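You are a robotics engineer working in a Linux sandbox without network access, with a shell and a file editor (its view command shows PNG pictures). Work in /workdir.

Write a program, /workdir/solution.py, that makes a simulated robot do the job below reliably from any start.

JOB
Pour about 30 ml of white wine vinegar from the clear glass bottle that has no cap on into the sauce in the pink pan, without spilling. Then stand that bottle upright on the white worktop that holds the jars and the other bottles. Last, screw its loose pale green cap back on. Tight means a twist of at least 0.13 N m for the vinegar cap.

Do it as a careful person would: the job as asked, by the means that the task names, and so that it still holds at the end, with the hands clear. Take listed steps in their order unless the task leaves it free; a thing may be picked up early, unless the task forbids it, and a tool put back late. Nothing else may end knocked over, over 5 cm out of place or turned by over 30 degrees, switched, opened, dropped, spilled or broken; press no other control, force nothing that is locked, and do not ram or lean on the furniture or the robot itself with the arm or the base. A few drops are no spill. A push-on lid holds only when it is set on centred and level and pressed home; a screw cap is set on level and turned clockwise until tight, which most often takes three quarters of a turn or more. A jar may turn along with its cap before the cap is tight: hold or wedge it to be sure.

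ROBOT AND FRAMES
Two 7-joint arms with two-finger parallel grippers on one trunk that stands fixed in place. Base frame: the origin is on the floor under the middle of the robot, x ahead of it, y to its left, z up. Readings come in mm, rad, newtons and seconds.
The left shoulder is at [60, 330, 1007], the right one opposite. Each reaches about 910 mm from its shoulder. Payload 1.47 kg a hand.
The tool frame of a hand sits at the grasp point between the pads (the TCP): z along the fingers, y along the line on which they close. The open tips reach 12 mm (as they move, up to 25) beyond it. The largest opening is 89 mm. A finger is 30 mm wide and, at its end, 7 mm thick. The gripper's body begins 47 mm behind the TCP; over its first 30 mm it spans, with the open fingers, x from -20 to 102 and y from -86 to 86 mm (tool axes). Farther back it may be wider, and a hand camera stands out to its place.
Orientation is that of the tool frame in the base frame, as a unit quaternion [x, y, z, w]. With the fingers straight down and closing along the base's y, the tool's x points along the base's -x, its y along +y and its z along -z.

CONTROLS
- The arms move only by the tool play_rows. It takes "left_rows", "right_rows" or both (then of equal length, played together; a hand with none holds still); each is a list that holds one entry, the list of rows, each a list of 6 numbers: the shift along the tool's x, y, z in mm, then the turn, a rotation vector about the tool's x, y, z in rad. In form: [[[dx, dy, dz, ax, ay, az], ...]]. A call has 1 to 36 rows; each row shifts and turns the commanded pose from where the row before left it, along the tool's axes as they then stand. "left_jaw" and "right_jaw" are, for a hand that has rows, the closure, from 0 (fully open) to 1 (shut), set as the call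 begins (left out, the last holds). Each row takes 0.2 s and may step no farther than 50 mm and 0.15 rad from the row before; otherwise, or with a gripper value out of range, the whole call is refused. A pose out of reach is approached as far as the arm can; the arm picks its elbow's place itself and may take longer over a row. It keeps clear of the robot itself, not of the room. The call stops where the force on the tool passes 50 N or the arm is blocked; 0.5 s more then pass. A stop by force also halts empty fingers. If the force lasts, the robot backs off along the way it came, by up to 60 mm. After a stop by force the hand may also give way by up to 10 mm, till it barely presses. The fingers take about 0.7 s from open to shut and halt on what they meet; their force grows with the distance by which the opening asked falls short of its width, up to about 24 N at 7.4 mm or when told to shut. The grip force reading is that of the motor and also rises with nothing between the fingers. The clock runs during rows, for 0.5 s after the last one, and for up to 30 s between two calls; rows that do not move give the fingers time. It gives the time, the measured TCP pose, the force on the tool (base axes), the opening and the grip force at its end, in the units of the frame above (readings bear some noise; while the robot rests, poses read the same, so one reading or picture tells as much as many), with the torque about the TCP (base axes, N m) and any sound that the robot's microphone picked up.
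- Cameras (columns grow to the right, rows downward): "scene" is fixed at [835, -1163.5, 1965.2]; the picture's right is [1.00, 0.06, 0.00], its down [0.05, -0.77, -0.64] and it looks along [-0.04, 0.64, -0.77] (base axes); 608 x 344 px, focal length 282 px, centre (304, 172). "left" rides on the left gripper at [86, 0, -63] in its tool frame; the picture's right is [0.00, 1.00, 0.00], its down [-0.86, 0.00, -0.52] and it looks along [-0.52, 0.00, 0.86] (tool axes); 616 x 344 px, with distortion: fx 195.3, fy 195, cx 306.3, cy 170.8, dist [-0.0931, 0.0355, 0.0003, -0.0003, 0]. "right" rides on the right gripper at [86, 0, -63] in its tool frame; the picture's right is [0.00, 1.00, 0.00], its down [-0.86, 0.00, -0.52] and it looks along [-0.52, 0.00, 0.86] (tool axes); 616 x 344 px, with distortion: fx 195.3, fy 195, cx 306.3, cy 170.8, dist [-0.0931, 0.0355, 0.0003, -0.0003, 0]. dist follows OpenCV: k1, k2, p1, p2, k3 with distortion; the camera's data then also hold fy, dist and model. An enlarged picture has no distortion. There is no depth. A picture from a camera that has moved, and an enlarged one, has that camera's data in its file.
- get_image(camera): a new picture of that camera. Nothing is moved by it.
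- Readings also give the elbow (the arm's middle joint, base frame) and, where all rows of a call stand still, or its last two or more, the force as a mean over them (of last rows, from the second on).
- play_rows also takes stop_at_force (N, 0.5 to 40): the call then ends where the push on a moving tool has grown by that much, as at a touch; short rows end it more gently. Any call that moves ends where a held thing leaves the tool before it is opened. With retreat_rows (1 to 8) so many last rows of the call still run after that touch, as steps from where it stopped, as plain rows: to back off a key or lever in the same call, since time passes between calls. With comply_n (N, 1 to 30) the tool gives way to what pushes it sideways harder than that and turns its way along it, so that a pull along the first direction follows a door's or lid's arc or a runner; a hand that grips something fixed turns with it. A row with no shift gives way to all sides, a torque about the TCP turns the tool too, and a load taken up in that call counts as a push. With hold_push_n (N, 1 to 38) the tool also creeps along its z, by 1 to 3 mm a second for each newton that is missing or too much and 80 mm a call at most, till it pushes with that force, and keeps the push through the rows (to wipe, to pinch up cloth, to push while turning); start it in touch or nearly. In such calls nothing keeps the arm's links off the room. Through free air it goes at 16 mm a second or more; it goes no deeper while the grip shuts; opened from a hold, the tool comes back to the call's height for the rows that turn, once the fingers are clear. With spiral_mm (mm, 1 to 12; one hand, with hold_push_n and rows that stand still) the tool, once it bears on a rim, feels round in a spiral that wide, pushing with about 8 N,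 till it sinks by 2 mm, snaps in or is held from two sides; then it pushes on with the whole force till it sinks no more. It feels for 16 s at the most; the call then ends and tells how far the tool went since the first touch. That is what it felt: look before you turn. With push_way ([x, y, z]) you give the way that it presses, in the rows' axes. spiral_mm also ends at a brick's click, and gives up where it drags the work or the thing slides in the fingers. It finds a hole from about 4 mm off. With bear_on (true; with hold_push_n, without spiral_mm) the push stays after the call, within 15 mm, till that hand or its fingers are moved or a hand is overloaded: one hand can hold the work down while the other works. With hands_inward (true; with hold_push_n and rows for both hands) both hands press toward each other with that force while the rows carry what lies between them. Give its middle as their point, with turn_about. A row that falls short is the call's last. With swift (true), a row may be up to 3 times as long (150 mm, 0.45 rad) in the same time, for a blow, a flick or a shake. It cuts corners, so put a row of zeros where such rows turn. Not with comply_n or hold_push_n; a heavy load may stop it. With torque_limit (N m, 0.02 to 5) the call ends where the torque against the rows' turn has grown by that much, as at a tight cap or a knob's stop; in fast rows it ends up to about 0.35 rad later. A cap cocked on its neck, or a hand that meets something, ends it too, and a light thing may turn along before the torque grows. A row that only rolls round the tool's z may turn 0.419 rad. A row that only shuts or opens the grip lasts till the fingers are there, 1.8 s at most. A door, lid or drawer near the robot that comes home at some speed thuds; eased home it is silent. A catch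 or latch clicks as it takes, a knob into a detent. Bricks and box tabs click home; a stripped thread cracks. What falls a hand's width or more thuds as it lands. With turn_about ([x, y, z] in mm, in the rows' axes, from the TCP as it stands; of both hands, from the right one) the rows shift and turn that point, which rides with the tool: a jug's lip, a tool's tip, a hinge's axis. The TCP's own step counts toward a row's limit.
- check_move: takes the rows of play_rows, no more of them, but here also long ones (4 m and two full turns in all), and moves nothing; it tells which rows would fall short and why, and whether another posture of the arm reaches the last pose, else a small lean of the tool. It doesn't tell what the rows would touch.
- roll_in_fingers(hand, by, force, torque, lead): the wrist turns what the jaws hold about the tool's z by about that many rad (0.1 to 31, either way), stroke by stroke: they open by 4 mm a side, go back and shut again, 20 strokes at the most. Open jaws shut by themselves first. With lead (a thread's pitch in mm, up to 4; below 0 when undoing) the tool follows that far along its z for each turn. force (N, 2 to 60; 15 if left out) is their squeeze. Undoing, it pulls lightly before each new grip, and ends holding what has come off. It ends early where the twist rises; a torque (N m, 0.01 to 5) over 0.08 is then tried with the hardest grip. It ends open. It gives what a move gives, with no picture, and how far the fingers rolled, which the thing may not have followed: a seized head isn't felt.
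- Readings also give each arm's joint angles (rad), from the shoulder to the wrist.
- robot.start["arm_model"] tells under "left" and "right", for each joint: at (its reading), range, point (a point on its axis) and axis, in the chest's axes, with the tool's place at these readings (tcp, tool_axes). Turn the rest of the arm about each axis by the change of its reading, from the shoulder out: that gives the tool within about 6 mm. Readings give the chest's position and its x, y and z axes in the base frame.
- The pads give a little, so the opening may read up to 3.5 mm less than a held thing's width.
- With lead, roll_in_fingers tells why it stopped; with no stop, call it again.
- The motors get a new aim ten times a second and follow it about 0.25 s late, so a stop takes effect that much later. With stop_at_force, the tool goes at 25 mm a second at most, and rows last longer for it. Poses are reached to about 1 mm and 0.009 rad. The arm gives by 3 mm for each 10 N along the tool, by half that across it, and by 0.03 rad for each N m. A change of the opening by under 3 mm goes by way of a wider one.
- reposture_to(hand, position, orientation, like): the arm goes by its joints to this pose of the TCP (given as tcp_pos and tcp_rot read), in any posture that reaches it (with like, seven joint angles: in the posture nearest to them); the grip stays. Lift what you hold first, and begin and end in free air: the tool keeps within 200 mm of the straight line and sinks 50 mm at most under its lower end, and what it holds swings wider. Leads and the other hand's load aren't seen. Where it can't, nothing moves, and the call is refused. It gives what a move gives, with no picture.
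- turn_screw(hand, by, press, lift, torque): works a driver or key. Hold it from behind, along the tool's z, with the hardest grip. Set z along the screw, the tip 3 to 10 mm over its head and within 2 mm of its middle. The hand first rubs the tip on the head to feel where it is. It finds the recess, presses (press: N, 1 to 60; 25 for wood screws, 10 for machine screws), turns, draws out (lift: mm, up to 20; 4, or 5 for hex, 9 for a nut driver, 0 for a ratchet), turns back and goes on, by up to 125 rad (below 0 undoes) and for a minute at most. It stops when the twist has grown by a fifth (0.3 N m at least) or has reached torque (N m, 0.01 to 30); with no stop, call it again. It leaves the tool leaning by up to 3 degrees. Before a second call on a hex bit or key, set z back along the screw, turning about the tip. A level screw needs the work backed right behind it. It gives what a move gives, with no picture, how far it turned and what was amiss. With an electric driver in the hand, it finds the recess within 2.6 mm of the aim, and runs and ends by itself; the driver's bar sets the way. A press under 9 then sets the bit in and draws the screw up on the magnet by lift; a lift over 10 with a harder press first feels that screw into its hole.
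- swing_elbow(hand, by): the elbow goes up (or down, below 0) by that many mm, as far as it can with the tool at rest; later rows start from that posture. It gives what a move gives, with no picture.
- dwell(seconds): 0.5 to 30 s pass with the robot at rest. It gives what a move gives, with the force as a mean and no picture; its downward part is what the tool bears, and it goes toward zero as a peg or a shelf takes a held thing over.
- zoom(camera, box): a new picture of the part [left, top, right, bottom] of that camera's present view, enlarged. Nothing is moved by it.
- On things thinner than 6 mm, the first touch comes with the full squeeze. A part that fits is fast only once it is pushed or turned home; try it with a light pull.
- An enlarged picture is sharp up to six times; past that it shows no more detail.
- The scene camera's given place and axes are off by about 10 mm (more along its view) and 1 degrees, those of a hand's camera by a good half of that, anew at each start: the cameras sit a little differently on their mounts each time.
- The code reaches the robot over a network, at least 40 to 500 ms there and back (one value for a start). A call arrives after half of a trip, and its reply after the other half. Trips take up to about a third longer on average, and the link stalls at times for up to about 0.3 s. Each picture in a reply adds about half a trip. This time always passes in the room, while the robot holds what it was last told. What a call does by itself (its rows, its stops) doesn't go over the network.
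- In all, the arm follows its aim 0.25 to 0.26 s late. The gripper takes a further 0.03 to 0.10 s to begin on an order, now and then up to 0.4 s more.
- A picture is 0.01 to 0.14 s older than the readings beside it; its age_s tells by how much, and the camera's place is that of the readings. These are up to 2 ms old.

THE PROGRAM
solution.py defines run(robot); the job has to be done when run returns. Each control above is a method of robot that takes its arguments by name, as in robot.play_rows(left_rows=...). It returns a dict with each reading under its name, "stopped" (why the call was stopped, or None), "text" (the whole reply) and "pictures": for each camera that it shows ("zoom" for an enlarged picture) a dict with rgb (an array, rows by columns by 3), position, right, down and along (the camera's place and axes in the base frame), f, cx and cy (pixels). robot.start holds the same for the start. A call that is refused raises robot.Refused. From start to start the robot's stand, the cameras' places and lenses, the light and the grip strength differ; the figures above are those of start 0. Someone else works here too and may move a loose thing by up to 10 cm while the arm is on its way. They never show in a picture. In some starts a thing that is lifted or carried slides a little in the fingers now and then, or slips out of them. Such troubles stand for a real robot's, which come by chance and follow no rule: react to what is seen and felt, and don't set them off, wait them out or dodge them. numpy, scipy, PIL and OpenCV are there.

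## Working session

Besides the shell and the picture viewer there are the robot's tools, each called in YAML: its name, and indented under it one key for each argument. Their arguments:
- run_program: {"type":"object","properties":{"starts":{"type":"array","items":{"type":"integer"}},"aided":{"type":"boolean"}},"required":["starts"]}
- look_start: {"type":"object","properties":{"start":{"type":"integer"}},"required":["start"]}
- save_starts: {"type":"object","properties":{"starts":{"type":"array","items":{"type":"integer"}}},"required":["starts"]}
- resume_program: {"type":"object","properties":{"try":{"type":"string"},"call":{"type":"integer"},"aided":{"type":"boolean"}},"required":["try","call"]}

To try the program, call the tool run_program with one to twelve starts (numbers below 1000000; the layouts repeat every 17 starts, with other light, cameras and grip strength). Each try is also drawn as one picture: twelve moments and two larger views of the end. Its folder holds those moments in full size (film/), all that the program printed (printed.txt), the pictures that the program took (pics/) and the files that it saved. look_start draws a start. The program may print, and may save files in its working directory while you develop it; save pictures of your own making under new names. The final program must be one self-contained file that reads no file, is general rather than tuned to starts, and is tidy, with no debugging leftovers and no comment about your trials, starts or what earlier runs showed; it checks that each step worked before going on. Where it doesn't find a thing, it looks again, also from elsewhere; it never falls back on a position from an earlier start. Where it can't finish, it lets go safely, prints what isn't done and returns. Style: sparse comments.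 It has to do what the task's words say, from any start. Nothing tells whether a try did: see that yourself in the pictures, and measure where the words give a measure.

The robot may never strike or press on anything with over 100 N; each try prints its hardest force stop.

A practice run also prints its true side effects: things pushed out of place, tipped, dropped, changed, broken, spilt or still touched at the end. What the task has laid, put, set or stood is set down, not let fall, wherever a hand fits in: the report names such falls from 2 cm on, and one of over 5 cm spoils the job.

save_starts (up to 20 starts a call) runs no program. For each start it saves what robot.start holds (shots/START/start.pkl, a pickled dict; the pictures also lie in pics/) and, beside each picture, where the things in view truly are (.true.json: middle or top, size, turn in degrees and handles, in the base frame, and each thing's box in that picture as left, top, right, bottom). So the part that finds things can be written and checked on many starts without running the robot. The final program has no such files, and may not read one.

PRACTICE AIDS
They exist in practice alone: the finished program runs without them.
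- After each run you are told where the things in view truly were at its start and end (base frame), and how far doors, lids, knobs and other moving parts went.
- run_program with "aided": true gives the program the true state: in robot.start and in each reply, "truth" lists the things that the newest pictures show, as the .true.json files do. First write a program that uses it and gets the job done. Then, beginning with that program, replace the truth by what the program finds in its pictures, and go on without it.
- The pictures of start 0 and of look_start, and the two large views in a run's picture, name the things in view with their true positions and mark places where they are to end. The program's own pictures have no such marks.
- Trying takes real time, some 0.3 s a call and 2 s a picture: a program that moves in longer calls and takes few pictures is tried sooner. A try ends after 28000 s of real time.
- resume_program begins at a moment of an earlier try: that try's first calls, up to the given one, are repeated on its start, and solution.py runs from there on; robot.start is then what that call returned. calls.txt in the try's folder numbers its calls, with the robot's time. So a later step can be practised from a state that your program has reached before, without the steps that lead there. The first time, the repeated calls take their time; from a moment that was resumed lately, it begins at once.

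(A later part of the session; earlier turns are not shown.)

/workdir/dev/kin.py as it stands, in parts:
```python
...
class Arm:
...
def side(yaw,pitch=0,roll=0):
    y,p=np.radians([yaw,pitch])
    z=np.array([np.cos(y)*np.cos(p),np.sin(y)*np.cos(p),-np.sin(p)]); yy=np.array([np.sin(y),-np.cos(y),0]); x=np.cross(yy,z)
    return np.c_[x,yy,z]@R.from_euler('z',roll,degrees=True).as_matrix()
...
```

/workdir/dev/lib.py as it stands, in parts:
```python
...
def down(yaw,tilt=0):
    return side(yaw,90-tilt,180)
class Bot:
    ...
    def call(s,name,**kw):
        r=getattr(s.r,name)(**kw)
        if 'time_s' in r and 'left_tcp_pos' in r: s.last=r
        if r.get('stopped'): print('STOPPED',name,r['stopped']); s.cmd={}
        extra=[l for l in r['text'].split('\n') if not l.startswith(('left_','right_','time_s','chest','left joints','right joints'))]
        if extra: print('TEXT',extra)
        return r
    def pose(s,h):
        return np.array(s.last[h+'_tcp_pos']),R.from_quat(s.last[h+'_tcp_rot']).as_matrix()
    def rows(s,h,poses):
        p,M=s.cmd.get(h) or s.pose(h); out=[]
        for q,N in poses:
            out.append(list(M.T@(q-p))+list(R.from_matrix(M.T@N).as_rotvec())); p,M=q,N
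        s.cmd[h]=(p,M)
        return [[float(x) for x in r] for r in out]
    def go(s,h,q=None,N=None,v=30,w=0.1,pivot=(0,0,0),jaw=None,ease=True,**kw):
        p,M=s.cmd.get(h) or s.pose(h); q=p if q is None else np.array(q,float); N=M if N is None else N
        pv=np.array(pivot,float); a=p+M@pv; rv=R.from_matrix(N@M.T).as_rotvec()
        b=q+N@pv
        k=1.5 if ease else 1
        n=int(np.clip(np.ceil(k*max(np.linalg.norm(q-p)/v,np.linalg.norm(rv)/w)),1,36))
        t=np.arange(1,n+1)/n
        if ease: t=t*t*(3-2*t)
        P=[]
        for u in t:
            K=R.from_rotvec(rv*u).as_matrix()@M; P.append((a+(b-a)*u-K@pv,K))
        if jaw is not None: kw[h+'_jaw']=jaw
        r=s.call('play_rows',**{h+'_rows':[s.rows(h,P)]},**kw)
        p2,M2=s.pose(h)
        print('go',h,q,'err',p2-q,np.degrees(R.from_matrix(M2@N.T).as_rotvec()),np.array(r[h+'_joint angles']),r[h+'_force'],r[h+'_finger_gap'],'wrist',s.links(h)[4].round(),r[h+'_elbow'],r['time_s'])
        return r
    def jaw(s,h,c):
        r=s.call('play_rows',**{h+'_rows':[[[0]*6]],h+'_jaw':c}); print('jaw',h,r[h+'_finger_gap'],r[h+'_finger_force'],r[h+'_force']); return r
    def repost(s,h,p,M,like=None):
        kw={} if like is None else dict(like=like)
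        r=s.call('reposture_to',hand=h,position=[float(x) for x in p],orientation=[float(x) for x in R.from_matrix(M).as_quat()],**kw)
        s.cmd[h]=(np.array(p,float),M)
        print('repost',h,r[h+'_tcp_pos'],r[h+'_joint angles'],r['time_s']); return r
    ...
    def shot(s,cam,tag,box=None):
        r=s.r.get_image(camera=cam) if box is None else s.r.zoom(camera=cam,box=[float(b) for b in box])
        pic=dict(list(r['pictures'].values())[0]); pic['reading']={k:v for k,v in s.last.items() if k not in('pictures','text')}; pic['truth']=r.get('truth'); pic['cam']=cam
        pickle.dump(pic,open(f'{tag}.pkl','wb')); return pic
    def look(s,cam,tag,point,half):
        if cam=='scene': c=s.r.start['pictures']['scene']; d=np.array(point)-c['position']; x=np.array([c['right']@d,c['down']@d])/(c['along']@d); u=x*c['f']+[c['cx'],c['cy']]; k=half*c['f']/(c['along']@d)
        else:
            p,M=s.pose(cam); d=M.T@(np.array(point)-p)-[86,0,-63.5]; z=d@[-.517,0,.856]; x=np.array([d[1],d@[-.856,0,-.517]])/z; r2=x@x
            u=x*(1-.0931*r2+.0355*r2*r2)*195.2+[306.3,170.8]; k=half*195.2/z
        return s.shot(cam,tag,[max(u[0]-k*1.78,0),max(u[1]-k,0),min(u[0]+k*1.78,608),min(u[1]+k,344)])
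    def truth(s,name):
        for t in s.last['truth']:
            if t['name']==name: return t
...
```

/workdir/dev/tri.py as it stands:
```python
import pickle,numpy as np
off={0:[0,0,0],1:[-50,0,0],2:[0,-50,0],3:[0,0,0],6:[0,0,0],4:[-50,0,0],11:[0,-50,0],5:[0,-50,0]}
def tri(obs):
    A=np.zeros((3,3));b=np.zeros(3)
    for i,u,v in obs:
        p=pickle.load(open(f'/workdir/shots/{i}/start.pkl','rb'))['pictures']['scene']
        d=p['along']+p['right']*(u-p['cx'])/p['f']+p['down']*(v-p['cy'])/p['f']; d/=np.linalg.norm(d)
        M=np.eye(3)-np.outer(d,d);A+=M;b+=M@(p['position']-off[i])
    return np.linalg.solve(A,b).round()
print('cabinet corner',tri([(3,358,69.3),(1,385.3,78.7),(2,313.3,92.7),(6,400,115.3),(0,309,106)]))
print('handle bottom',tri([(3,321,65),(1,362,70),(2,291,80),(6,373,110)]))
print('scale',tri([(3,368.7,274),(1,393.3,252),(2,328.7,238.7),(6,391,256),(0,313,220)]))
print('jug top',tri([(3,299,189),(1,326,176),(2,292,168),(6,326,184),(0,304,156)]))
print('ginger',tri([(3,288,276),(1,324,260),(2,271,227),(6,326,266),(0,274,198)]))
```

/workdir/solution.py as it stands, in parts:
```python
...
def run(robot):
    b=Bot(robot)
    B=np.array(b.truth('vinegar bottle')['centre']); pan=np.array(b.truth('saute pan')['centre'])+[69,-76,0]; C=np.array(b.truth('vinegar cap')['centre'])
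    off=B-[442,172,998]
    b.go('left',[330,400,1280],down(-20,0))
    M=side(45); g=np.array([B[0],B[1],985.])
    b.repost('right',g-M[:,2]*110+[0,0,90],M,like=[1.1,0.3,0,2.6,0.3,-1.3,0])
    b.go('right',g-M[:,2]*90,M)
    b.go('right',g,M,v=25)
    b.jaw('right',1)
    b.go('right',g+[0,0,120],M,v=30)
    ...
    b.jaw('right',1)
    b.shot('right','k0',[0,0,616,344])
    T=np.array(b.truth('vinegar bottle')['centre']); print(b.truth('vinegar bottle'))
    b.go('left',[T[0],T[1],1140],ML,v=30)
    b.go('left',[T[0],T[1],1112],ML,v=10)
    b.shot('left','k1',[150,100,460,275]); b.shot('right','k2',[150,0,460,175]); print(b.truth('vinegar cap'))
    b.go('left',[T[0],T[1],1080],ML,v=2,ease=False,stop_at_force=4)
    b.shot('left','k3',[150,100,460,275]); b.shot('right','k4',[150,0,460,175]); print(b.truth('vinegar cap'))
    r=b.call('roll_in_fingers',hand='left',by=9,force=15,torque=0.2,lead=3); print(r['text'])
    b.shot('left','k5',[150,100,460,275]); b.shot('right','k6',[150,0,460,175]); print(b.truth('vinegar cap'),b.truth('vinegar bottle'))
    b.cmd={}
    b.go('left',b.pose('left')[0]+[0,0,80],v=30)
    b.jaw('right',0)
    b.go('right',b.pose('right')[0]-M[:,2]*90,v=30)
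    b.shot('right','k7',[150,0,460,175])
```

```bash
cd /workdir/dev; cat > k3.py <<'EOF'
from kin import *
import sys
np.set_printoptions(precision=2,suppress=True,linewidth=200)
def rot(a,t):
    K=np.array([[0,-a[2],a[1]],[a[2],0,-a[0]],[-a[1],a[0],0]]); return np.eye(3)+np.sin(t)*K+(1-np.cos(t))*K@K
def fkj(s,q):
    Rm=np.eye(3); t=np.zeros(3); P=[];A=[]
    for i in range(7):
        P.append(Rm@s.P[i]+t); A.append(Rm@s.A[i])
        r=rot(s.A[i],q[i]-s.q0[i]); t=t+Rm@(s.P[i]-r@s.P[i]); Rm=Rm@r
    p=Rm@s.t+t; P=np.array(P);A=np.array(A)
    return p,Rm@s.M,np.vstack([np.cross(A,p-P).T/300,A.T]),P
def ik(s,p,M,q,free=slice(0,7),it=40):
    q=np.array(q,float)
    for i in range(it):
        a,B,J,P=fkj(s,q); e=np.r_[(p-a)/300,R.from_matrix(M@B.T).as_rotvec()]
        if np.linalg.norm(e)<1e-4: return (q+np.pi)%(2*np.pi)-np.pi if False else q,P
        J=J[:,free]; d=J.T@np.linalg.solve(J@J.T+1e-4*np.eye(6),e); q[free]+=d*min(1,.5/np.abs(d).max())
    return None,None
def manifold(s,p,M,q7s):
    rng=np.random.default_rng(0); out=[]
    for q7 in q7s:
        seen=[]
        for k in range(14):
            q=rng.uniform(s.lim[:,0],s.lim[:,1]); q[6]=q7; q[3]=2.3
            x,P=ik(s,p,M,q,slice(0,6))
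            if x is None: continue
            x=(x+np.pi)%(2*np.pi)-np.pi
            if x[1]<0: x[0]+=np.pi;x[1]*=-1;x[2]+=np.pi; x=(x+np.pi)%(2*np.pi)-np.pi
            if (x<s.lim[:,0]).any() or (x>s.lim[:,1]).any() or any(np.abs(x-y).max()<.05 for y in seen) or x[3]<.45: continue
            seen.append(x); out.append((x,P))
    return out
if __name__=='__main__':
    a=Arm('left')
    for b in ([392,172,985],[392,272,985]):
      for y in (-65,-45,20,40):
        print(b,y)
        for x,P in manifold(a,np.array(b,float),side(y),np.arange(-2.8,2.9,.7)):
            if P[4][2]>940: print('   ',x,P[3].round(),P[4].round())
EOF
python3 k3.py
```

```text
[392, 172, 985] -65
    [ 1.62  1.23 -1.76  3.03  2.49  2.46 -2.1 ] [  98.   55. 1115.] [ 228.  368. 1023.]
    [-2.03  1.48  1.69  3.03  0.65  0.16 -2.1 ] [ -21.  614. 1040.] [ 228.  368. 1023.]
    [-2.04  1.61  1.34  3.05 -0.4   0.13 -1.4 ] [-27. 614. 982.] [220. 364. 972.]
    [ 1.64  1.69 -1.32  3.05 -2.74  2.54 -1.4 ] [ 91.  38. 959.] [220. 364. 972.]
    [-1.73  1.72  1.65  2.58  2.62 -0.33  2.1 ] [ 65. 625. 968.] [ 347.  423. 1023.]
    [-1.72  2.01  1.8   2.71  1.98 -0.52  2.8 ] [ 71. 605. 895.] [ 311.  406. 1057.]
[392, 172, 985] -45
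    [-2.74  0.71  2.75  3.11  2.24  0.9  -2.8 ] [ -75.  410. 1260.] [ 200.  329. 1057.]
    [-1.97  1.47  1.66  2.89  2.73  0.16  2.1 ] [  -5.  618. 1042.] [ 264.  393. 1023.]
    [-2.08  1.19  1.95  2.98  2.36  0.34  2.8 ] [ -27.  584. 1135.] [ 235.  365. 1057.]
[392, 172, 985] 20
    [ 2.54  1.79 -1.67  2.49 -2.61 -0.47 -2.1 ] [-147.  124.  950.] [ 182.   26. 1023.]
    [-0.6   1.68  1.36  2.97  2.76  2.72  1.4 ] [329. 450. 965.] [134. 158. 972.]
    [ 2.92  1.66 -1.37  2.97  0.38  0.3   1.4 ] [-212.  215.  971.] [134. 158. 972.]
    [-0.58  1.3   1.7   2.95 -2.49  2.66  2.1 ] [ 324.  439. 1091.] [ 138.  149. 1023.]
    [ 2.9   1.37 -1.68  2.94 -0.65  0.35  2.1 ] [-205.  210. 1071.] [ 138.  149. 1023.]
[392, 172, 985] 40
    [ 2.21  1.97 -1.8   2.18 -2.57 -0.9  -2.1 ] [-64.  80. 903.] [ 245.  -37. 1023.]
    [ 2.23  1.52 -1.46  2.14  3.04 -0.81 -1.4 ] [ -79.   67. 1015.] [251. -44. 972.]
    [-0.27  1.64  1.45  2.67  2.83  3.1   1.4 ] [355. 359. 980.] [155.  71. 972.]
    [ 2.73  1.76 -1.46  2.67  0.31  0.77  1.4 ] [-182.  167.  946.] [155.  71. 972.]
    [-0.26  1.5   1.62  2.65 -2.54  3.07  2.1 ] [ 356.  356. 1030.] [ 161.   64. 1023.]
    [ 2.7   1.11 -1.58  2.65 -0.61  0.87  2.1 ] [-154.  170. 1138.] [ 161.   64. 1023.]
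[392, 272, 985] -65
    [ 0.97  1.49 -1.65  2.87  2.51  3.03 -2.1 ] [ 268.  119. 1036.] [ 228.  468. 1023.]
    [-2.37  1.19  1.68  2.87  0.63  0.72 -2.1 ] [ -97.  555. 1122.] [ 228.  468. 1023.]
    [-2.39  1.72  1.39  2.9  -0.35  0.64 -1.4 ] [-116.  564.  954.] [220. 464. 972.]
    [ 0.98  1.63 -1.4   2.9  -2.79  3.05 -1.4 ] [265. 116. 981.] [220. 464. 972.]
    [-1.88  1.9   1.71  2.43  2.6  -0.71  2.1 ] [ 24. 612. 920.] [ 347.  523. 1023.]
[392, 272, 985] -45
    [-2.2   1.7   1.64  2.73  2.64 -0.3   2.1 ] [-68. 597. 972.] [ 264.  493. 1023.]
    [-2.2   1.94  1.79  2.85  2.04 -0.44  2.8 ] [-61. 585. 912.] [ 236.  465. 1057.]
[392, 272, 985] 20
    [ 2.65  1.73 -1.8   2.92 -2.11 -0.22 -2.8 ] [-172.  146.  973.] [ 169.  164. 1057.]
    [ 2.62  1.65 -1.64  2.81 -2.66 -0.18 -2.1 ] [-167.  138.  988.] [ 182.  126. 1023.]
[392, 272, 985] 40
    [ 2.31  1.85 -1.68  2.5  -2.61 -0.6  -2.1 ] [-93.  86. 931.] [ 245.   63. 1023.]
    [-0.72  1.64  1.37  2.97  2.76  2.95  1.4 ] [313. 484. 977.] [155. 171. 972.]
    [ 2.8   1.69 -1.36  2.97  0.38  0.53  1.4 ] [-196.  185.  960.] [155. 171. 972.]
    [-0.71  1.43  1.68  2.95 -2.49  2.91  2.1 ] [ 314.  478. 1052.] [ 161.  164. 1023.]
    [ 2.78  1.25 -1.71  2.95 -0.65  0.6   2.1 ] [-180.  184. 1106.] [ 161.  164. 1023.]
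```

```bash
cd /workdir/dev; cat > k4.py <<'EOF'
from k3 import *
a=Arm('left')
for b,y in (([392,172,985],45),([392,172,985],55),([392,272,985],65),([442,122,985],35),([392,72,985],25)):
    print(b,y)
    for d in (100,0):
      for x,P in manifold(a,np.array(b,float)-side(y)[:,2]*d,side(y),[1.6,2.0,2.4]):
        if x[0]>0 and abs(x[4])<1.5: print('   ',d,x,P[3].round(),P[4].round())
for b,y in (([660,130,1070],10),([660,340,1070],10),([660,340,1070],30),([590,-70,985],0),([590,-70,985],15)):
    print(b,y)
    for x,P in manifold(a,np.array(b,float),side(y),[1.2,1.6,2.0,2.4]):
        if x[0]>0 and abs(x[4])<2: print('   ',x,P[3].round(),P[4].round())
EOF
python3 k4.py
cat >> tri.py <<'EOF'
print('pole base',tri([(0,159,142),(4,178,140),(2,58,131)]))
EOF
python3 tri.py | tail -1
```

```text
[392, 172, 985] 45
    100 [ 2.79  1.58 -1.52  2.41  0.04  1.16  1.6 ] [-196.  179. 1000.] [ 93. -20. 987.]
    100 [ 2.74  1.1  -1.46  2.39 -0.4   1.25  2.  ] [-163.  179. 1133.] [  98.  -24. 1017.]
    100 [ 2.52  0.5  -1.18  2.33 -0.83  1.59  2.4 ] [ -40.  198. 1254.] [ 110.  -37. 1041.]
    0 [ 2.65  1.58 -1.51  2.6   0.04  0.84  1.6 ] [-174.  146.  999.] [164.  51. 987.]
    0 [ 2.63  1.18 -1.54  2.58 -0.46  0.92  2.  ] [-151.  151. 1116.] [ 169.   46. 1017.]
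    0 [ 2.57  0.57 -1.47  2.52 -0.97  1.31  2.4 ] [ -49.  197. 1250.] [ 181.   34. 1041.]
[392, 172, 985] 55
    100 [ 2.58  1.59 -1.52  2.2   0.03  1.33  1.6 ] [-159.  129. 1000.] [131. -69. 987.]
    100 [ 2.51  1.08 -1.37  2.18 -0.39  1.42  2.  ] [-122.  133. 1135.] [ 136.  -72. 1017.]
    100 [ 2.13  0.52 -0.88  2.13 -0.79  1.75  2.4 ] [   2.  161. 1245.] [ 151.  -83. 1041.]
    0 [ 2.52  1.59 -1.51  2.44  0.04  1.04  1.6 ] [-147.  116. 1000.] [188.  13. 987.]
    0 [ 2.48  1.13 -1.48  2.42 -0.44  1.12  2.  ] [-119.  125. 1128.] [ 194.    9. 1017.]
    0 [ 2.28  0.51 -1.23  2.36 -0.9   1.5   2.4 ] [  -6.  178. 1254.] [ 208.   -1. 1041.]
[392, 272, 985] 65
    100 [ 2.53  1.58 -1.52  2.37  0.04  1.29  1.6 ] [-150.  119. 1000.] [177. -10. 987.]
    100 [ 2.48  1.09 -1.44  2.36 -0.37  1.37  2.  ] [-115.  128. 1137.] [ 183.  -13. 1017.]
    100 [ 2.24  0.51 -1.15  2.3  -0.75  1.67  2.4 ] [  -3.  174. 1252.] [ 199.  -21. 1041.]
    0 [ 2.45  1.58 -1.5   2.61  0.05  0.97  1.6 ] [-131.  102. 1000.] [219.  80. 987.]
    0 [ 2.42  1.15 -1.54  2.59 -0.43  1.06  2.  ] [-107.  114. 1126.] [ 225.   78. 1017.]
    0 [ 2.36  0.54 -1.47  2.53 -0.89  1.42  2.4 ] [ -13.  183. 1255.] [ 241.   70. 1041.]
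[442, 122, 985] 35
    100 [ 2.73  1.59 -1.52  2.41  0.03  0.92  1.6 ] [-187.  165.  999.] [114. -15. 987.]
    100 [ 2.69  1.15 -1.48  2.39 -0.47  1.02  2.  ] [-160.  166. 1121.] [ 118.  -20. 1017.]
    100 [ 2.48  0.52 -1.19  2.33 -0.99  1.43  2.4 ] [ -38.  192. 1252.] [ 128.  -35. 1041.]
    0 [ 2.52  1.59 -1.51  2.53  0.04  0.6   1.6 ] [-147.  116.  998.] [196.  43. 987.]
    0 [ 2.5   1.26 -1.54  2.5  -0.5   0.68  2.  ] [-132.  120. 1094.] [ 200.   37. 1017.]
    0 [ 2.42  0.68 -1.43  2.43 -1.09  1.08  2.4 ] [ -49.  165. 1230.] [ 210.   23. 1041.]
[392, 72, 985] 25
    100 [ 2.96  1.59 -1.51  2.46  0.04  0.93  1.6 ] [-219.  225.  999.] [ 46.  -6. 987.]
    100 [ 2.93  1.15 -1.49  2.44 -0.46  1.02  2.  ] [-192.  221. 1122.] [  48.  -12. 1017.]
    100 [ 2.75  0.52 -1.26  2.38 -0.96  1.42  2.4 ] [ -69.  223. 1253.] [  56.  -28. 1041.]
    0 [ 2.74  1.59 -1.51  2.58  0.04  0.6   1.6 ] [-189.  168.  998.] [136.  37. 987.]
    0 [ 2.72  1.27 -1.55  2.56 -0.5   0.67  2.  ] [-174.  168. 1094.] [ 139.   30. 1017.]
    0 [ 2.67  0.7  -1.48  2.49 -1.07  1.06  2.4 ] [ -87.  197. 1229.] [ 147.   14. 1041.]
[660, 130, 1070] 10
    [ 1.7   1.33 -1.58  2.27  0.15 -0.41  1.2 ] [  75.   41. 1077.] [ 405.  157. 1042.]
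    [ 1.69  1.43 -1.7   2.27 -0.22 -0.41  1.6 ] [  76.   36. 1054.] [ 404.  162. 1072.]
    [ 1.66  1.55 -1.82  2.23 -0.56 -0.45  2.  ] [  84.   34. 1027.] [ 405.  155. 1102.]
    [ 1.59  1.7  -1.95  2.16 -0.86 -0.54  2.4 ] [102.  36. 988.] [ 408.  138. 1126.]
[660, 340, 1070] 10
    [ 1.23  1.15 -1.57  2.42 -0.08 -1.    1.2 ] [ 199.   95. 1126.] [ 405.  367. 1042.]
    [ 1.2   1.46 -1.73  2.4  -0.21 -1.04  1.6 ] [ 213.   78. 1048.] [ 404.  372. 1072.]
    [ 1.11  1.77 -1.92  2.38 -0.31 -1.11  2.  ] [233.  91. 966.] [ 405.  365. 1102.]
[660, 340, 1070] 30
    [ 1.46  1.33 -1.61  2.39  0.15 -0.42  1.2 ] [ 143.   53. 1078.] [ 411.  278. 1042.]
    [ 1.45  1.44 -1.73  2.38 -0.23 -0.42  1.6 ] [ 147.   49. 1053.] [ 408.  282. 1072.]
    [ 1.41  1.56 -1.84  2.34 -0.58 -0.47  2.  ] [ 156.   49. 1023.] [ 412.  276. 1102.]
    [ 1.33  1.74 -1.97  2.28 -0.88 -0.58  2.4 ] [176.  57. 979.] [ 421.  261. 1126.]
[590, -70, 985] 0
    [ 1.97  1.65 -1.48  2.07  0.48 -0.12  1.2 ] [ -5.  41. 980.] [343.   1. 957.]
    [ 1.97  1.62 -1.54  2.1   0.03 -0.12  1.6 ] [ -6.  40. 990.] [343.   6. 987.]
    [ 1.97  1.6  -1.61  2.08 -0.42 -0.12  2.  ] [  -5.   40. 1000.] [ 343.   -1. 1017.]
    [ 1.96  1.55 -1.65  2.01 -0.88 -0.08  2.4 ] [  -2.   39. 1016.] [ 343.  -19. 1041.]
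[590, -70, 985] 15
    [ 1.96  1.86 -1.64  1.87  0.6   0.4   1.2 ] [  3.  49. 928.] [333. -65. 957.]
    [ 1.97  1.61 -1.55  1.9   0.02  0.33  1.6 ] [ -5.  40. 994.] [332. -60. 987.]
    [ 1.95  1.37 -1.46  1.87 -0.56  0.39  2.  ] [   3.   43. 1059.] [ 334.  -67. 1017.]
    [ 1.2   0.58 -0.28  1.79 -1.71  1.23  2.4 ] [ 147.  146. 1224.] [ 338.  -84. 1041.]
    [ 1.66  0.77 -0.89  1.79 -1.43  0.91  2.4 ] [  80.   99. 1193.] [ 338.  -84. 1041.]
pole base [ 457. -741. 1546.]
```

```bash
cd /workdir; python3 - <<'EOF'
s=open('dev/lib.py').read()
s=s.replace("'left joints','right joints'))]","'left joints','right joints','hardest','stops so','stopped in'))]")
s=s.replace("        if extra: print('TEXT',extra)","        if extra: print('TEXT',extra)\n        if 'out of reach' in r['text']: s.cmd={}")
s+='''    def both(s,L,Rr,v=45,w=.14):
        n=1
        for h,(q,N) in (('left',L),('right',Rr)):
            p,M=s.cmd.get(h) or s.pose(h); n=max(n,int(np.ceil(1.5*max(np.linalg.norm(q-p)/v,R.from_matrix(N@M.T).magnitude()/w))))
        t=np.arange(1,n+1)/n; t=t*t*(3-2*t); kw={}
        for h,(q,N) in (('left',L),('right',Rr)):
            p,M=s.cmd.get(h) or s.pose(h); rv=R.from_matrix(N@M.T).as_rotvec()
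            kw[h+'_rows']=[s.rows(h,[(p+(q-p)*u,R.from_rotvec(rv*u).as_matrix()@M) for u in t])]
        r=s.call('play_rows',**kw); print('both',r['left_tcp_pos'],r['left_joint angles'],r['right_tcp_pos'],r['right_joint angles'],r['time_s'])
    def fine(s,h,q,N,**kw):
        p,M=s.pose(h); s.cmd[h]=(p,M); return s.go(h,q,N,**kw)
'''
open('dev/lib.py','w').write(s)
EOF
cat > dev/e3.py <<'EOF'
def run(robot):
    b=Bot(robot); FULL=[0,0,616,344]; MID=[128,20,488,222]
    for k,(L,Q) in enumerate([(([380,260,1190],down(-25,-10)),([430,-170,1140],down(20,-10))),(([480,330,1170],down(-5,-28)),([480,-10,1160],down(-50,0))),(([440,150,1190],down(30,5)),([550,-170,1130],down(-10,-28)))]):
        b.both(L,Q)
        for h in ('left','right'):
            b.shot(h,f'v{k}{h}',FULL); b.shot(h,f'w{k}{h}',MID)
    b.go('right',[430,-250,1170],down(10),v=45)
    b.shot('left','x'); b.last['truth']=pickle.load(open('x.pkl','rb'))['truth']
    B=np.array(b.truth('vinegar bottle')['centre']); pan=np.array(b.truth('saute pan')['centre'])+[69,-76,0]
    M=side(45); g=np.array([B[0],B[1],985.])
    b.repost('left',g-M[:,2]*100+[0,0,90],M,like=[2.3,.52,-1.1,2.3,-.85,1.55,2.4])
    b.go('left',g-M[:,2]*90,M)
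    B2=np.array([t for t in b.shot('left','l1',FULL)['truth'] if t['name']=='vinegar bottle'][0]['centre']); print('bottle',B,B2)
    if np.linalg.norm(B2-B)>3: g[:2]=B2[:2]; b.go('left',g-M[:,2]*90,M)
    b.go('left',g,M,v=25)
    b.shot('left','l2',FULL)
    b.jaw('left',1)
    def inhand(h,name,tag):
        p=b.shot(h,tag,FULL); q,N=b.pose(h); t=[t for t in p['truth'] if t['name']==name]
        if not t: print('not seen',name); return
        print('INHAND',tag,N.T@(t[0]['centre']-q),t[0]['tilt'],t[0]['centre'],b.last[h+'_finger_gap']); return N.T@(t[0]['centre']-q)
    inhand('left','vinegar bottle','l3')
    b.go('left',g+[0,0,110],M,v=30)
    inhand('left','vinegar bottle','l4')
    tgt=np.array([pan[0]-5,pan[1]+35,1066]); lip=np.array([96.,0,0])
    def at(a):
        N=side(15,0,a); return tgt+[0,0,max(0,(85-a))*1.3]-N@lip,N
    b.go('left',*at(0),v=30)
    inhand('left','vinegar bottle','l5')
    b.go('left',*at(84),v=30,w=.12,pivot=lip)
    inhand('left','vinegar bottle','l6')
    b.go('left',*at(92.5),v=20,w=.025,pivot=lip)
    b.shot('left','l7',FULL)
    b.call('dwell',seconds=3)
    b.go('left',*at(0),v=30,w=.12,pivot=lip)
    inhand('left','vinegar bottle','l8')
    C=[t for t in b.shot('right','c0',FULL)['truth'] if t['name']=='vinegar cap'][0]['centre']; C0=np.array(C)
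    MR=down(10)
    b.go('right',[C[0]-20,C[1],1070],MR,v=45)
    b.fine('right',[C[0],C[1],990],MR,v=40,jaw=.25)
    C=[t for t in b.shot('right','c1',FULL)['truth'] if t['name']=='vinegar cap'][0]['centre']; print('cap',C0,C)
    b.fine('right',[C[0],C[1],990],MR,v=40)
    b.fine('right',[C[0],C[1],950],MR,v=20)
    b.shot('right','c2',[150,100,460,275])
    b.jaw('right',.5)
    b.fine('right',[C[0],C[1],915],MR,v=3,ease=False,stop_at_force=4)
    b.fine('right',b.pose('right')[0]+[0,0,4],MR)
    b.jaw('right',1)
    inhand('right','vinegar cap','c3'); b.look('scene','c4',np.array(C)+[0,0,30],70)
    b.go('right',[C0[0]-30,C0[1],1080],MR,v=30)
    b.go('right',[C0[0]-90,C0[1]-150,1170],MR,v=30)
    inhand('right','vinegar cap','c5')
    P=np.array([C0[0]+5,C0[1]-15,0]); M=side(5)
    b.go('left',P+[-30,60,1110],M,v=30)
    b.go('left',P+[0,0,1080],M,v=30)
    e=inhand('left','vinegar bottle','l9')
    b.fine('left',P+[0,0,910+83-e[0]+12],M,v=30)
    b.go('left',P+[0,0,950],M,v=4,ease=False,stop_at_force=4)
    b.jaw('left',.25)
    b.fine('left',P-M[:,2]*5+[0,0,968],M,v=30)
    b.jaw('left',1)
    T=np.array([t for t in b.shot('left','k0',FULL)['truth'] if t['name']=='vinegar bottle'][0]['centre']); print(T)
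    b.go('right',[T[0]-20,T[1]-20,1130],MR,v=30)
    e=inhand('right','vinegar cap','c6')
    b.fine('right',[T[0],T[1],1118],MR,v=10)
    b.shot('right','k1',[150,100,460,275]); b.look('scene','k2',T+[0,0,90],70)
    b.fine('right',[T[0],T[1],1070],MR,v=2,ease=False,stop_at_force=4)
    b.shot('right','k3',[150,100,460,275]); b.look('scene','k4',T+[0,0,90],70); inhand('right','vinegar cap','c7')
    r=b.call('roll_in_fingers',hand='right',by=9,force=15,torque=0.2,lead=3); print(r['right_tcp_pos'],r['right_tcp_rot'],r['right_finger_gap'],r['time_s'])
    inhand('right','vinegar cap','c8'); b.look('scene','k6',T+[0,0,90],70); print(b.truth('vinegar cap'),b.truth('vinegar bottle'))
    b.cmd={}
    b.go('right',b.pose('right')[0]+[0,0,40],v=30)
    b.jaw('left',0)
    b.go('left',b.pose('left')[0]-M[:,2]*80+[0,0,10],v=30)
    b.shot('left','k7',[150,0,460,175])
EOF
cat dev/lib.py dev/e3.py > solution.py
```

```text
(no output)
```

run_program:
  starts: [1,2,6]
  aided: true

```text
start 1: the program ran to its end; ended at 100 s after 76 calls; force stops 0; side effects: none; picture: runs/006_start1/film.png
truly, at the start (base frame, mm): vinegar bottle middle [392.0, 172.0, 998.0], turned -59.0 degrees; saute pan middle [567.0, 318.0, 950.0], turned -139.0 degrees; second worktop top [788.0, -433.0, 910.0], turned -90.0 degrees; vinegar cap middle [530.0, -50.0, 918.0], turned -90.0 degrees; ground ginger lid middle [660.0, -75.0, 1016.0], turned -82.0 degrees; garlic powder lid middle [630.0, -155.0, 1002.0], turned -102.0 degrees; garlic powder jar middle [630.0, -155.0, 958.0], turned -102.0 degrees; teaspoon measure middle [534.0, -209.0, 913.0], turned -78.0 degrees; ground ginger jar middle [660.0, -75.0, 965.0], turned -82.0 degrees; front right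 burner knob middle [371.0, 90.0, 838.0], turned to 0.0 degrees (shut 0.0, open 160.0); maple syrup cap middle [775.0, -100.0, 1088.0], turned -80.0 degrees; garlic bulb middle [630.0, -255.0, 936.0], turned -90.0 degrees; measuring spoon middle [481.0, 389.0, 918.0], turned -55.0 degrees; rear right burner knob middle [371.0, 195.0, 838.0], turned to 0.0 degrees (shut 0.0, open 160.0); tablespoon measure middle [520.0, -348.0, 914.0], turned -85.0 degrees; maple syrup bottle middle [775.0, -100.0, 1001.0], turned -80.0 degrees
truly, at the end (base frame, mm): vinegar bottle middle [534.0, -65.0, 993.0], turned -100.0 degrees; saute pan middle [567.0, 318.0, 950.0], turned -139.0 degrees; second worktop top [788.0, -433.0, 910.0], turned -90.0 degrees; vinegar cap middle [534.0, -65.0, 1071.0], turned 6.0 degrees; ground ginger lid middle [660.0, -75.0, 1016.0], turned -82.0 degrees; teaspoon measure middle [534.0, -209.0, 913.0], turned -78.0 degrees; garlic powder lid middle [630.0, -155.0, 1002.0], turned -102.0 degrees; garlic powder jar middle [630.0, -155.0, 958.0], turned -102.0 degrees; ground ginger jar middle [660.0, -75.0, 965.0], turned -82.0 degrees; maple syrup cap middle [775.0, -100.0, 1088.0], turned -80.0 degrees; garlic bulb middle [630.0, -255.0, 936.0], turned -90.0 degrees; maple syrup bottle middle [775.0, -100.0, 1001.0], turned -80.0 degrees; tablespoon measure middle [520.0, -348.0, 914.0], turned -85.0 degrees; rear right burner knob middle [371.0, 195.0, 838.0], turned to 0.0 degrees (shut 0.0, open 160.0); soy sauce cap middle [885.0, -55.0, 1108.0], turned -96.0 degrees; second top drawer middle [726.0, -218.0, 788.0], slid to 0.0 (shut 0.0, open 475.0)
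truly, parts that move: front right burner knob turns from 0 (shut) to 160 (open) degrees: 0 at the start, 0 to 0 on the way, 0 at the end; rear right burner knob turns from 0 (shut) to 160 (open) degrees: 0 at the start, 0 to 0 on the way, 0 at the end; oven light button slides from 0 (shut) to 2 (open) mm: -0 at the start, -0 to -0 on the way, -0 at the end; oven knob turns from 0 (shut) to 240 (open) degrees: 0 at the start, 0 to 0 on the way, 0 at the end; second top drawer slides from 0 (shut) to 475 (open) mm: 0 at the start, 0 to 0 on the way, 0 at the end
-0.7, 0.5]
go left [530.02 -65.44 968.  ] err [-1.42 -0.26  1.1 ] [-0.25  0.23  0.11] [ 3.06 -1.06 -1.81  2.17 -2.59  1.98  2.09] [-0.1, 0.1, -0.4] 66.4 wrist [ 277.  -22. 1007.] [323.6, 301.0, 1139.2] 69.5
jaw left 50.8 22.7 [0.0, -0.4, 0.6]
[535. -65. 993.]
go right [ 515.  -85. 1130.] err [-0.8  1.2  0.7] [-0.23 -0.02  0.1 ] [ 0.63  0.17 -0.15  1.36  0.02  1.61 -2.84] [0.1, 0.3, -0.4] 35.0 wrist [ 446. -118. 1378.] [150.4, -275.7, 1287.4] 73.4
INHAND c6 [ 0.23 -0.08 19.7 ] 0 [514.0, -84.0, 1111.0] 35.0
go right [ 535.  -65. 1118.] err [ 0.4 -1.2  0.1] [ 0.02 -0.23  0.1 ] [ 0.62  0.26 -0.15  1.28  0.04  1.6  -2.83] [-0.1, -0.1, 0.8] 35.0 wrist [ 467. -102. 1364.] [165.1, -265.0, 1272.6] 75.1
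STOPPED play_rows stopped in row 16 (right hand): the force on the tool changed by as much as was asked; the commanded pose now lies on the row's line, as far along as the tool got
go right [ 535.  -65. 1070.] err [-0.1 -0.1 23.5] [0.21 0.25 0.1 ] [ 0.62  0.25 -0.14  1.37  0.04  1.53 -2.83] [-0.7, 0.6, 0.8] 35.0 wrist [ 469. -102. 1340.] [163.3, -264.0, 1276.6] 79.1
INHAND c7 [-0.19 -0.   19.5 ] 0 [535.0, -65.0, 1074.0] 35.0
STOPPED roll_in_fingers the twist at the wrist rose to the torque asked for
TEXT ['fingers rolled: 4.59', 'strokes: 3', 'stopped: the twist at the wrist rose to the torque asked for']
[534.9, -64.8, 1090.6] [0.978, -0.211, -0.002, 0.0] 52.3 96.4
INHAND c8 [ 0.25  0.12 19.6 ] 0 [535.0, -65.0, 1071.0] 52.3
{'name': 'vinegar cap', 'centre': [535.0, -65.0, 1071.0], 'size': [36.0, 36.0, 16.0], 'yaw': 6.0, 'tilt': 0, 'foot_top_z': [1063.0, 1079.0]} {'name': 'vinegar bottle', 'centre': [534.0, -65.0, 993.0], 'size': [53.0, 53.0, 166.0], 'yaw': -100.0, 'tilt': 0, 'foot_top_z': [910.0, 1076.0]}
go right [ 534.9  -64.8 1130.6] err [ 0.   0.6 -0.5] [-0.02 -0.11  0.  ] [ 0.76  0.3  -0.33  1.21  0.1   1.65  0.87] [0.0, -0.2, -1.3] 52.3 wrist [ 467.  -98. 1377.] [166.6, -252.8, 1272.7] 97.6
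jaw left 88.8 0.0 [0.4, 0.5, -0.5]
STOPPED play_rows stopped in row 5 (left hand): the arm was blocked (forearm on something outside); the commanded pose is now the measured one
TEXT ['left hand out of reach, approached as far as the arm can: row 5 (row 5: joint 1, 5 at its end (1 is at the shoulder); short by 10.0 mm and 0.0 rad)', 'the left forearm leant on something, up to 40 N']
go left [449.1  -72.27 979.  ] err [22.1   1.67  1.5 ] [ 0.41 -0.14 -0.41] [ 3.06 -1.41 -1.66  2.29 -2.94  2.27  1.78] [-0.6, -0.3, 0.5] 88.4 wrist [219. -17. 997.] [354.5, 301.8, 1047.4] 100.3

start 2: the program ran to its end; ended at 131 s after 76 calls; force stops 0; side effects: none; picture: runs/006_start2/film.png
truly, at the start (base frame, mm): vinegar bottle middle [442.0, 122.0, 998.0], turned -59.0 degrees; saute pan middle [617.0, 267.0, 950.0], turned -139.0 degrees; second worktop top [838.0, -483.0, 910.0], turned -90.0 degrees; vinegar cap middle [580.0, -100.0, 918.0], turned -90.0 degrees; garlic powder lid middle [680.0, -205.0, 1002.0], turned -102.0 degrees; teaspoon measure middle [584.0, -259.0, 913.0], turned -78.0 degrees; ground ginger lid middle [710.0, -125.0, 1016.0], turned -82.0 degrees; garlic powder jar middle [680.0, -205.0, 958.0], turned -102.0 degrees; front right burner knob middle [421.0, 40.0, 838.0], turned to 0.0 degrees (shut 0.0, open 160.0); ground ginger jar middle [710.0, -125.0, 965.0], turned -82.0 degrees; measuring spoon middle [531.0, 339.0, 918.0], turned -55.0 degrees; tablespoon measure middle [570.0, -398.0, 914.0], turned -85.0 degrees; garlic bulb middle [680.0, -305.0, 936.0], turned -90.0 degrees
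truly, at the end (base frame, mm): vinegar bottle middle [574.0, -104.0, 993.0], turned -100.0 degrees; saute pan middle [617.0, 268.0, 950.0], turned -139.0 degrees; second worktop top [838.0, -483.0, 910.0], turned -90.0 degrees; vinegar cap middle [574.0, -104.0, 1074.0], turned 5.0 degrees; ground ginger lid middle [710.0, -125.0, 1016.0], turned -82.0 degrees; garlic powder lid middle [680.0, -205.0, 1002.0], turned -102.0 degrees; ground ginger jar middle [710.0, -125.0, 965.0], turned -82.0 degrees; garlic powder jar middle [680.0, -205.0, 958.0], turned -102.0 degrees; teaspoon measure middle [584.0, -259.0, 913.0], turned -78.0 degrees; maple syrup cap middle [825.0, -150.0, 1088.0], turned -80.0 degrees; garlic bulb middle [680.0, -305.0, 936.0], turned -90.0 degrees; maple syrup bottle middle [825.0, -150.0, 1001.0], turned -80.0 degrees; front right burner knob middle [421.0, 40.0, 838.0], turned to 0.0 degrees (shut 0.0, open 160.0); tablespoon measure middle [570.0, -398.0, 914.0], turned -85.0 degrees; chilli paste middle [685.0, 196.0, 925.0]; measuring jug middle [790.0, -370.0, 982.0], turned -110.0 degrees
truly, parts that move: front right burner knob turns from 0 (shut) to 160 (open) degrees: 0 at the start, 0 to 0 on the way, 0 at the end; rear right burner knob turns from 0 (shut) to 160 (open) degrees: 0 at the start, 0 to 0 on the way, 0 at the end; oven knob turns from 0 (shut) to 240 (open) degrees: 0 at the start, 0 to 0 on the way, 0 at the end; second top drawer slides from 0 (shut) to 475 (open) mm: 0 at the start, 0 to 0 on the way, 0 at the end
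.2 0.2 [-0.1, 0.6, 0.6]
TEXT ['left hand out of reach, approached as far as the arm can: row 2 (row 2: joint 1 at its end (1 is at the shoulder); short by 19.0 mm and 0.0 rad)']
go left [ 580.02 -115.44  968.  ] err [ 0.68 13.14 93.2 ] [-0.25  0.07  0.11] [ 3.06 -1.31 -1.57  1.94 -2.86  1.93  1.67] [-0.2, -0.1, 0.4] 66.2 wrist [ 328.  -49. 1069.] [345.6, 302.1, 1084.1] 90.5
jaw left 32.7 28.0 [-0.1, -0.3, 0.2]
[ 579. -103.  993.]
go right [ 559. -123. 1130.] err [-0.3  0.3 -0.5] [-0.    0.   -0.24] [ 0.84  0.3  -0.59  1.23  0.17  1.65 -3.02] [0.4, -0.6, -0.2] 34.5 wrist [ 485. -144. 1377.] [165.7, -251.4, 1274.0] 94.9
INHAND c6 [-0.24 -0.35 19.5 ] 0 [559.0, -123.0, 1110.0] 34.5
go right [ 579. -103. 1118.] err [ 0.1  0.  -0.4] [-0.    0.    0.33] [ 0.8   0.41 -0.57  1.12  0.22  1.66 -3.03] [-1.0, -0.4, 0.1] 34.5 wrist [ 506. -124. 1364.] [190.4, -238.0, 1257.0] 97.3
STOPPED play_rows stopped in row 10 (right hand): the force on the tool changed by as much as was asked; the commanded pose now lies on the row's line, as far along as the tool got
go right [ 579. -103. 1070.] err [-0.5  0.8 34.1] [-0.    0.    0.33] [ 0.81  0.39 -0.56  1.19  0.21  1.61 -3.03] [-0.2, 0.9, -0.4] 34.5 wrist [ 506. -124. 1351.] [183.7, -239.2, 1259.6] 101.2
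INHAND c7 [-0.53  0.11 19.1 ] 0 [579.0, -102.0, 1085.0] 34.5
STOPPED roll_in_fingers the twist at the wrist rose to the torque asked for
TEXT ['fingers rolled: 4.171', 'strokes: 3', 'stopped: the twist at the wrist rose to the torque asked for']
[585.0, -126.9, 1099.4] [-0.633, 0.774, 0.015, 0.019] 75.7 125.1
INHAND c8 [-21.01  13.57  13.42] 18 [576.0, -103.0, 1087.0] 75.7
{'name': 'vinegar cap', 'centre': [576.0, -103.0, 1087.0], 'size': [36.0, 36.0, 16.0], 'yaw': -4.0, 'tilt': 18, 'foot_top_z': [1073.0, 1101.0]} {'name': 'vinegar bottle', 'centre': [571.0, -107.0, 998.0], 'size': [53.0, 53.0, 166.0], 'yaw': -102.0, 'tilt': 2, 'foot_top_z': [914.0, 1082.0]}
go right [ 585.  -126.9 1139.4] err [-3.5  3.   6.4] [0.35 0.29 0.01] [ 0.98  0.52 -1.05  1.04  0.51  1.78  1.89] [-0.9, 0.2, 0.5] 78.8 wrist [ 505. -146. 1391.] [192.9, -215.0, 1245.7] 127.5
jaw left 88.7 0.0 [0.4, 0.0, -0.7]
TEXT ['left hand out of reach, approached as far as the arm can: row 2 (row 2: joint 1 at its end (1 is at the shoulder); short by 15.0 mm and 0.0 rad)']
go left [ 501.2  -109.47 1071.9 ] err [67.2   7.27 -9.  ] [-0.   -0.   -0.16] [ 3.06 -1.29 -1.57  1.97 -2.84  1.95  1.69] [0.4, -0.3, 0.0] 88.7 wrist [ 316.  -48. 1072.] [346.0, 299.9, 1087.9] 130.2

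start 6: the program ran to its end; ended at 103 s after 76 calls; force stops 0; side effects: none; picture: runs/006_start6/film.png
truly, at the start (base frame, mm): vinegar bottle middle [442.0, 172.0, 998.0], turned -59.0 degrees; saute pan middle [617.0, 317.0, 950.0], turned -139.0 degrees; second worktop top [838.0, -433.0, 910.0], turned -90.0 degrees; vinegar cap middle [580.0, -50.0, 918.0], turned -90.0 degrees; measuring spoon middle [531.0, 389.0, 918.0], turned -55.0 degrees; rear right burner knob middle [421.0, 195.0, 838.0], turned to 0.0 degrees (shut 0.0, open 160.0); front right burner knob middle [421.0, 90.0, 838.0], turned to 0.0 degrees (shut 0.0, open 160.0); garlic powder lid middle [680.0, -155.0, 1002.0], turned -102.0 degrees; ground ginger lid middle [710.0, -75.0, 1016.0], turned -82.0 degrees
truly, at the end (base frame, mm): vinegar bottle middle [585.0, -65.0, 993.0], turned -101.0 degrees; saute pan middle [617.0, 318.0, 950.0], turned -139.0 degrees; second worktop top [838.0, -433.0, 910.0], turned -90.0 degrees; vinegar cap middle [585.0, -65.0, 1071.0], turned 4.0 degrees; ground ginger lid middle [710.0, -75.0, 1016.0], turned -82.0 degrees; teaspoon measure middle [584.0, -209.0, 913.0], turned -78.0 degrees; garlic powder lid middle [680.0, -155.0, 1002.0], turned -102.0 degrees; garlic powder jar middle [680.0, -155.0, 958.0], turned -102.0 degrees; ground ginger jar middle [710.0, -75.0, 965.0], turned -82.0 degrees; front right burner knob middle [421.0, 90.0, 838.0], turned to 0.0 degrees (shut 0.0, open 160.0); maple syrup cap middle [825.0, -100.0, 1088.0], turned -80.0 degrees; garlic bulb middle [680.0, -255.0, 936.0], turned -90.0 degrees; maple syrup bottle middle [825.0, -100.0, 1001.0], turned -80.0 degrees;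 tablespoon measure middle [570.0, -348.0, 914.0], turned -85.0 degrees; rear right burner knob middle [421.0, 195.0, 838.0], turned to 0.0 degrees (shut 0.0, open 160.0); soy sauce cap middle [935.0, -55.0, 1108.0], turned -96.0 degrees
truly, parts that move: rear right burner knob turns from 0 (shut) to 160 (open) degrees: 0 at the start, 0 to 0 on the way, 0 at the end; front right burner knob turns from 0 (shut) to 160 (open) degrees: 0 at the start, 0 to 0 on the way, 0 at the end; oven knob turns from 0 (shut) to 240 (open) degrees: 0 at the start, 0 to 0 on the way, 0 at the end; second top drawer slides from 0 (shut) to 475 (open) mm: 0 at the start, 0 to 0 on the way, 0 at the end
 hand): the force on the tool changed by as much as was asked; the commanded pose now lies on the row's line, as far along as the tool got
go left [585. -65. 950.] err [-0.4  1.6 30. ] [-0.01  0.24 -0.3 ] [ 1.76  0.74 -1.03  1.93 -1.7   0.73  2.63] [-0.5, 0.7, -1.3] 51.2 wrist [ 336.  -47. 1047.] [60.7, 105.4, 1201.7] 70.5
jaw left 66.2 0.1 [-0.8, 0.0, 0.0]
go left [580.02 -65.44 968.  ] err [-0.12  0.04 -0.4 ] [-0.08  0.08  0.27] [ 1.76  0.77 -1.01  1.93 -1.67  0.75  2.64] [0.5, 0.0, -1.2] 66.2 wrist [ 331.  -51. 1035.] [58.5, 98.8, 1197.2] 72.3
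jaw left 51.1 27.8 [0.1, 0.0, 1.0]
[585. -65. 993.]
go right [ 565.  -85. 1130.] err [-0.1  0.9 -0.4] [ 0.1   0.12 -0.02] [ 0.56  0.37 -0.15  1.09  0.06  1.68 -2.89] [0.6, -0.3, 0.3] 34.6 wrist [ 496. -115. 1376.] [194.9, -254.1, 1262.4] 76.4
INHAND c6 [-0.15  0.04 18.6 ] 1 [565.0, -84.0, 1111.0] 34.6
go right [ 585.  -65. 1118.] err [ 0.6 -1.   0.8] [ 0.1   0.12 -0.02] [ 0.55  0.49 -0.14  0.94  0.07  1.72 -2.88] [0.1, -0.3, -0.2] 34.6 wrist [ 517.  -99. 1366.] [221.0, -239.2, 1241.9] 78.1
STOPPED play_rows stopped in row 15 (right hand): the force on the tool changed by as much as was asked; the commanded pose now lies on the row's line, as far along as the tool got
go right [ 585.  -65. 1070.] err [ 0.7 -0.8 23.5] [ 0.22  0.13 -0.02] [ 0.55  0.45 -0.13  1.08  0.06  1.61 -2.88] [-1.0, 1.1, 0.4] 34.6 wrist [ 518.  -98. 1340.] [210.7, -246.0, 1249.4] 82.1
INHAND c7 [-0.29 -0.33 19.5 ] 1 [586.0, -66.0, 1074.0] 34.6
STOPPED roll_in_fingers the twist at the wrist rose to the torque asked for
TEXT ['fingers rolled: 4.59', 'strokes: 3', 'stopped: the twist at the wrist rose to the torque asked for']
[585.7, -65.7, 1090.3] [0.982, -0.191, 0.001, 0.001] 52.0 99.2
INHAND c8 [-0.96 -0.42 19.3 ] 0 [585.0, -65.0, 1071.0] 52.0
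{'name': 'vinegar cap', 'centre': [585.0, -65.0, 1071.0], 'size': [36.0, 36.0, 16.0], 'yaw': 4.0, 'tilt': 0, 'foot_top_z': [1063.0, 1079.0]} {'name': 'vinegar bottle', 'centre': [585.0, -65.0, 993.0], 'size': [53.0, 53.0, 166.0], 'yaw': -101.0, 'tilt': 0, 'foot_top_z': [910.0, 1076.0]}
go right [ 585.7  -65.7 1130.3] err [ 0.5  1.2 -0.3] [-0.02 -0.11  0.  ] [ 0.71  0.56 -0.46  0.84  0.24  1.78  0.74] [0.5, -0.1, -0.2] 52.0 wrist [ 515.  -91. 1377.] [224.6, -216.9, 1230.9] 100.5
jaw left 88.4 0.2 [-0.2, 0.0, -0.5]
go left [499.8  -72.67 977.1 ] err [-0.5  -1.23  0.  ] [ 0.07  0.17 -0.08] [ 1.98  0.62 -1.01  2.09 -1.6   0.92  2.57] [0.0, 0.3, 1.2] 88.4 wrist [ 250.  -56. 1042.] [23.9, 137.6, 1230.9] 103.3
```

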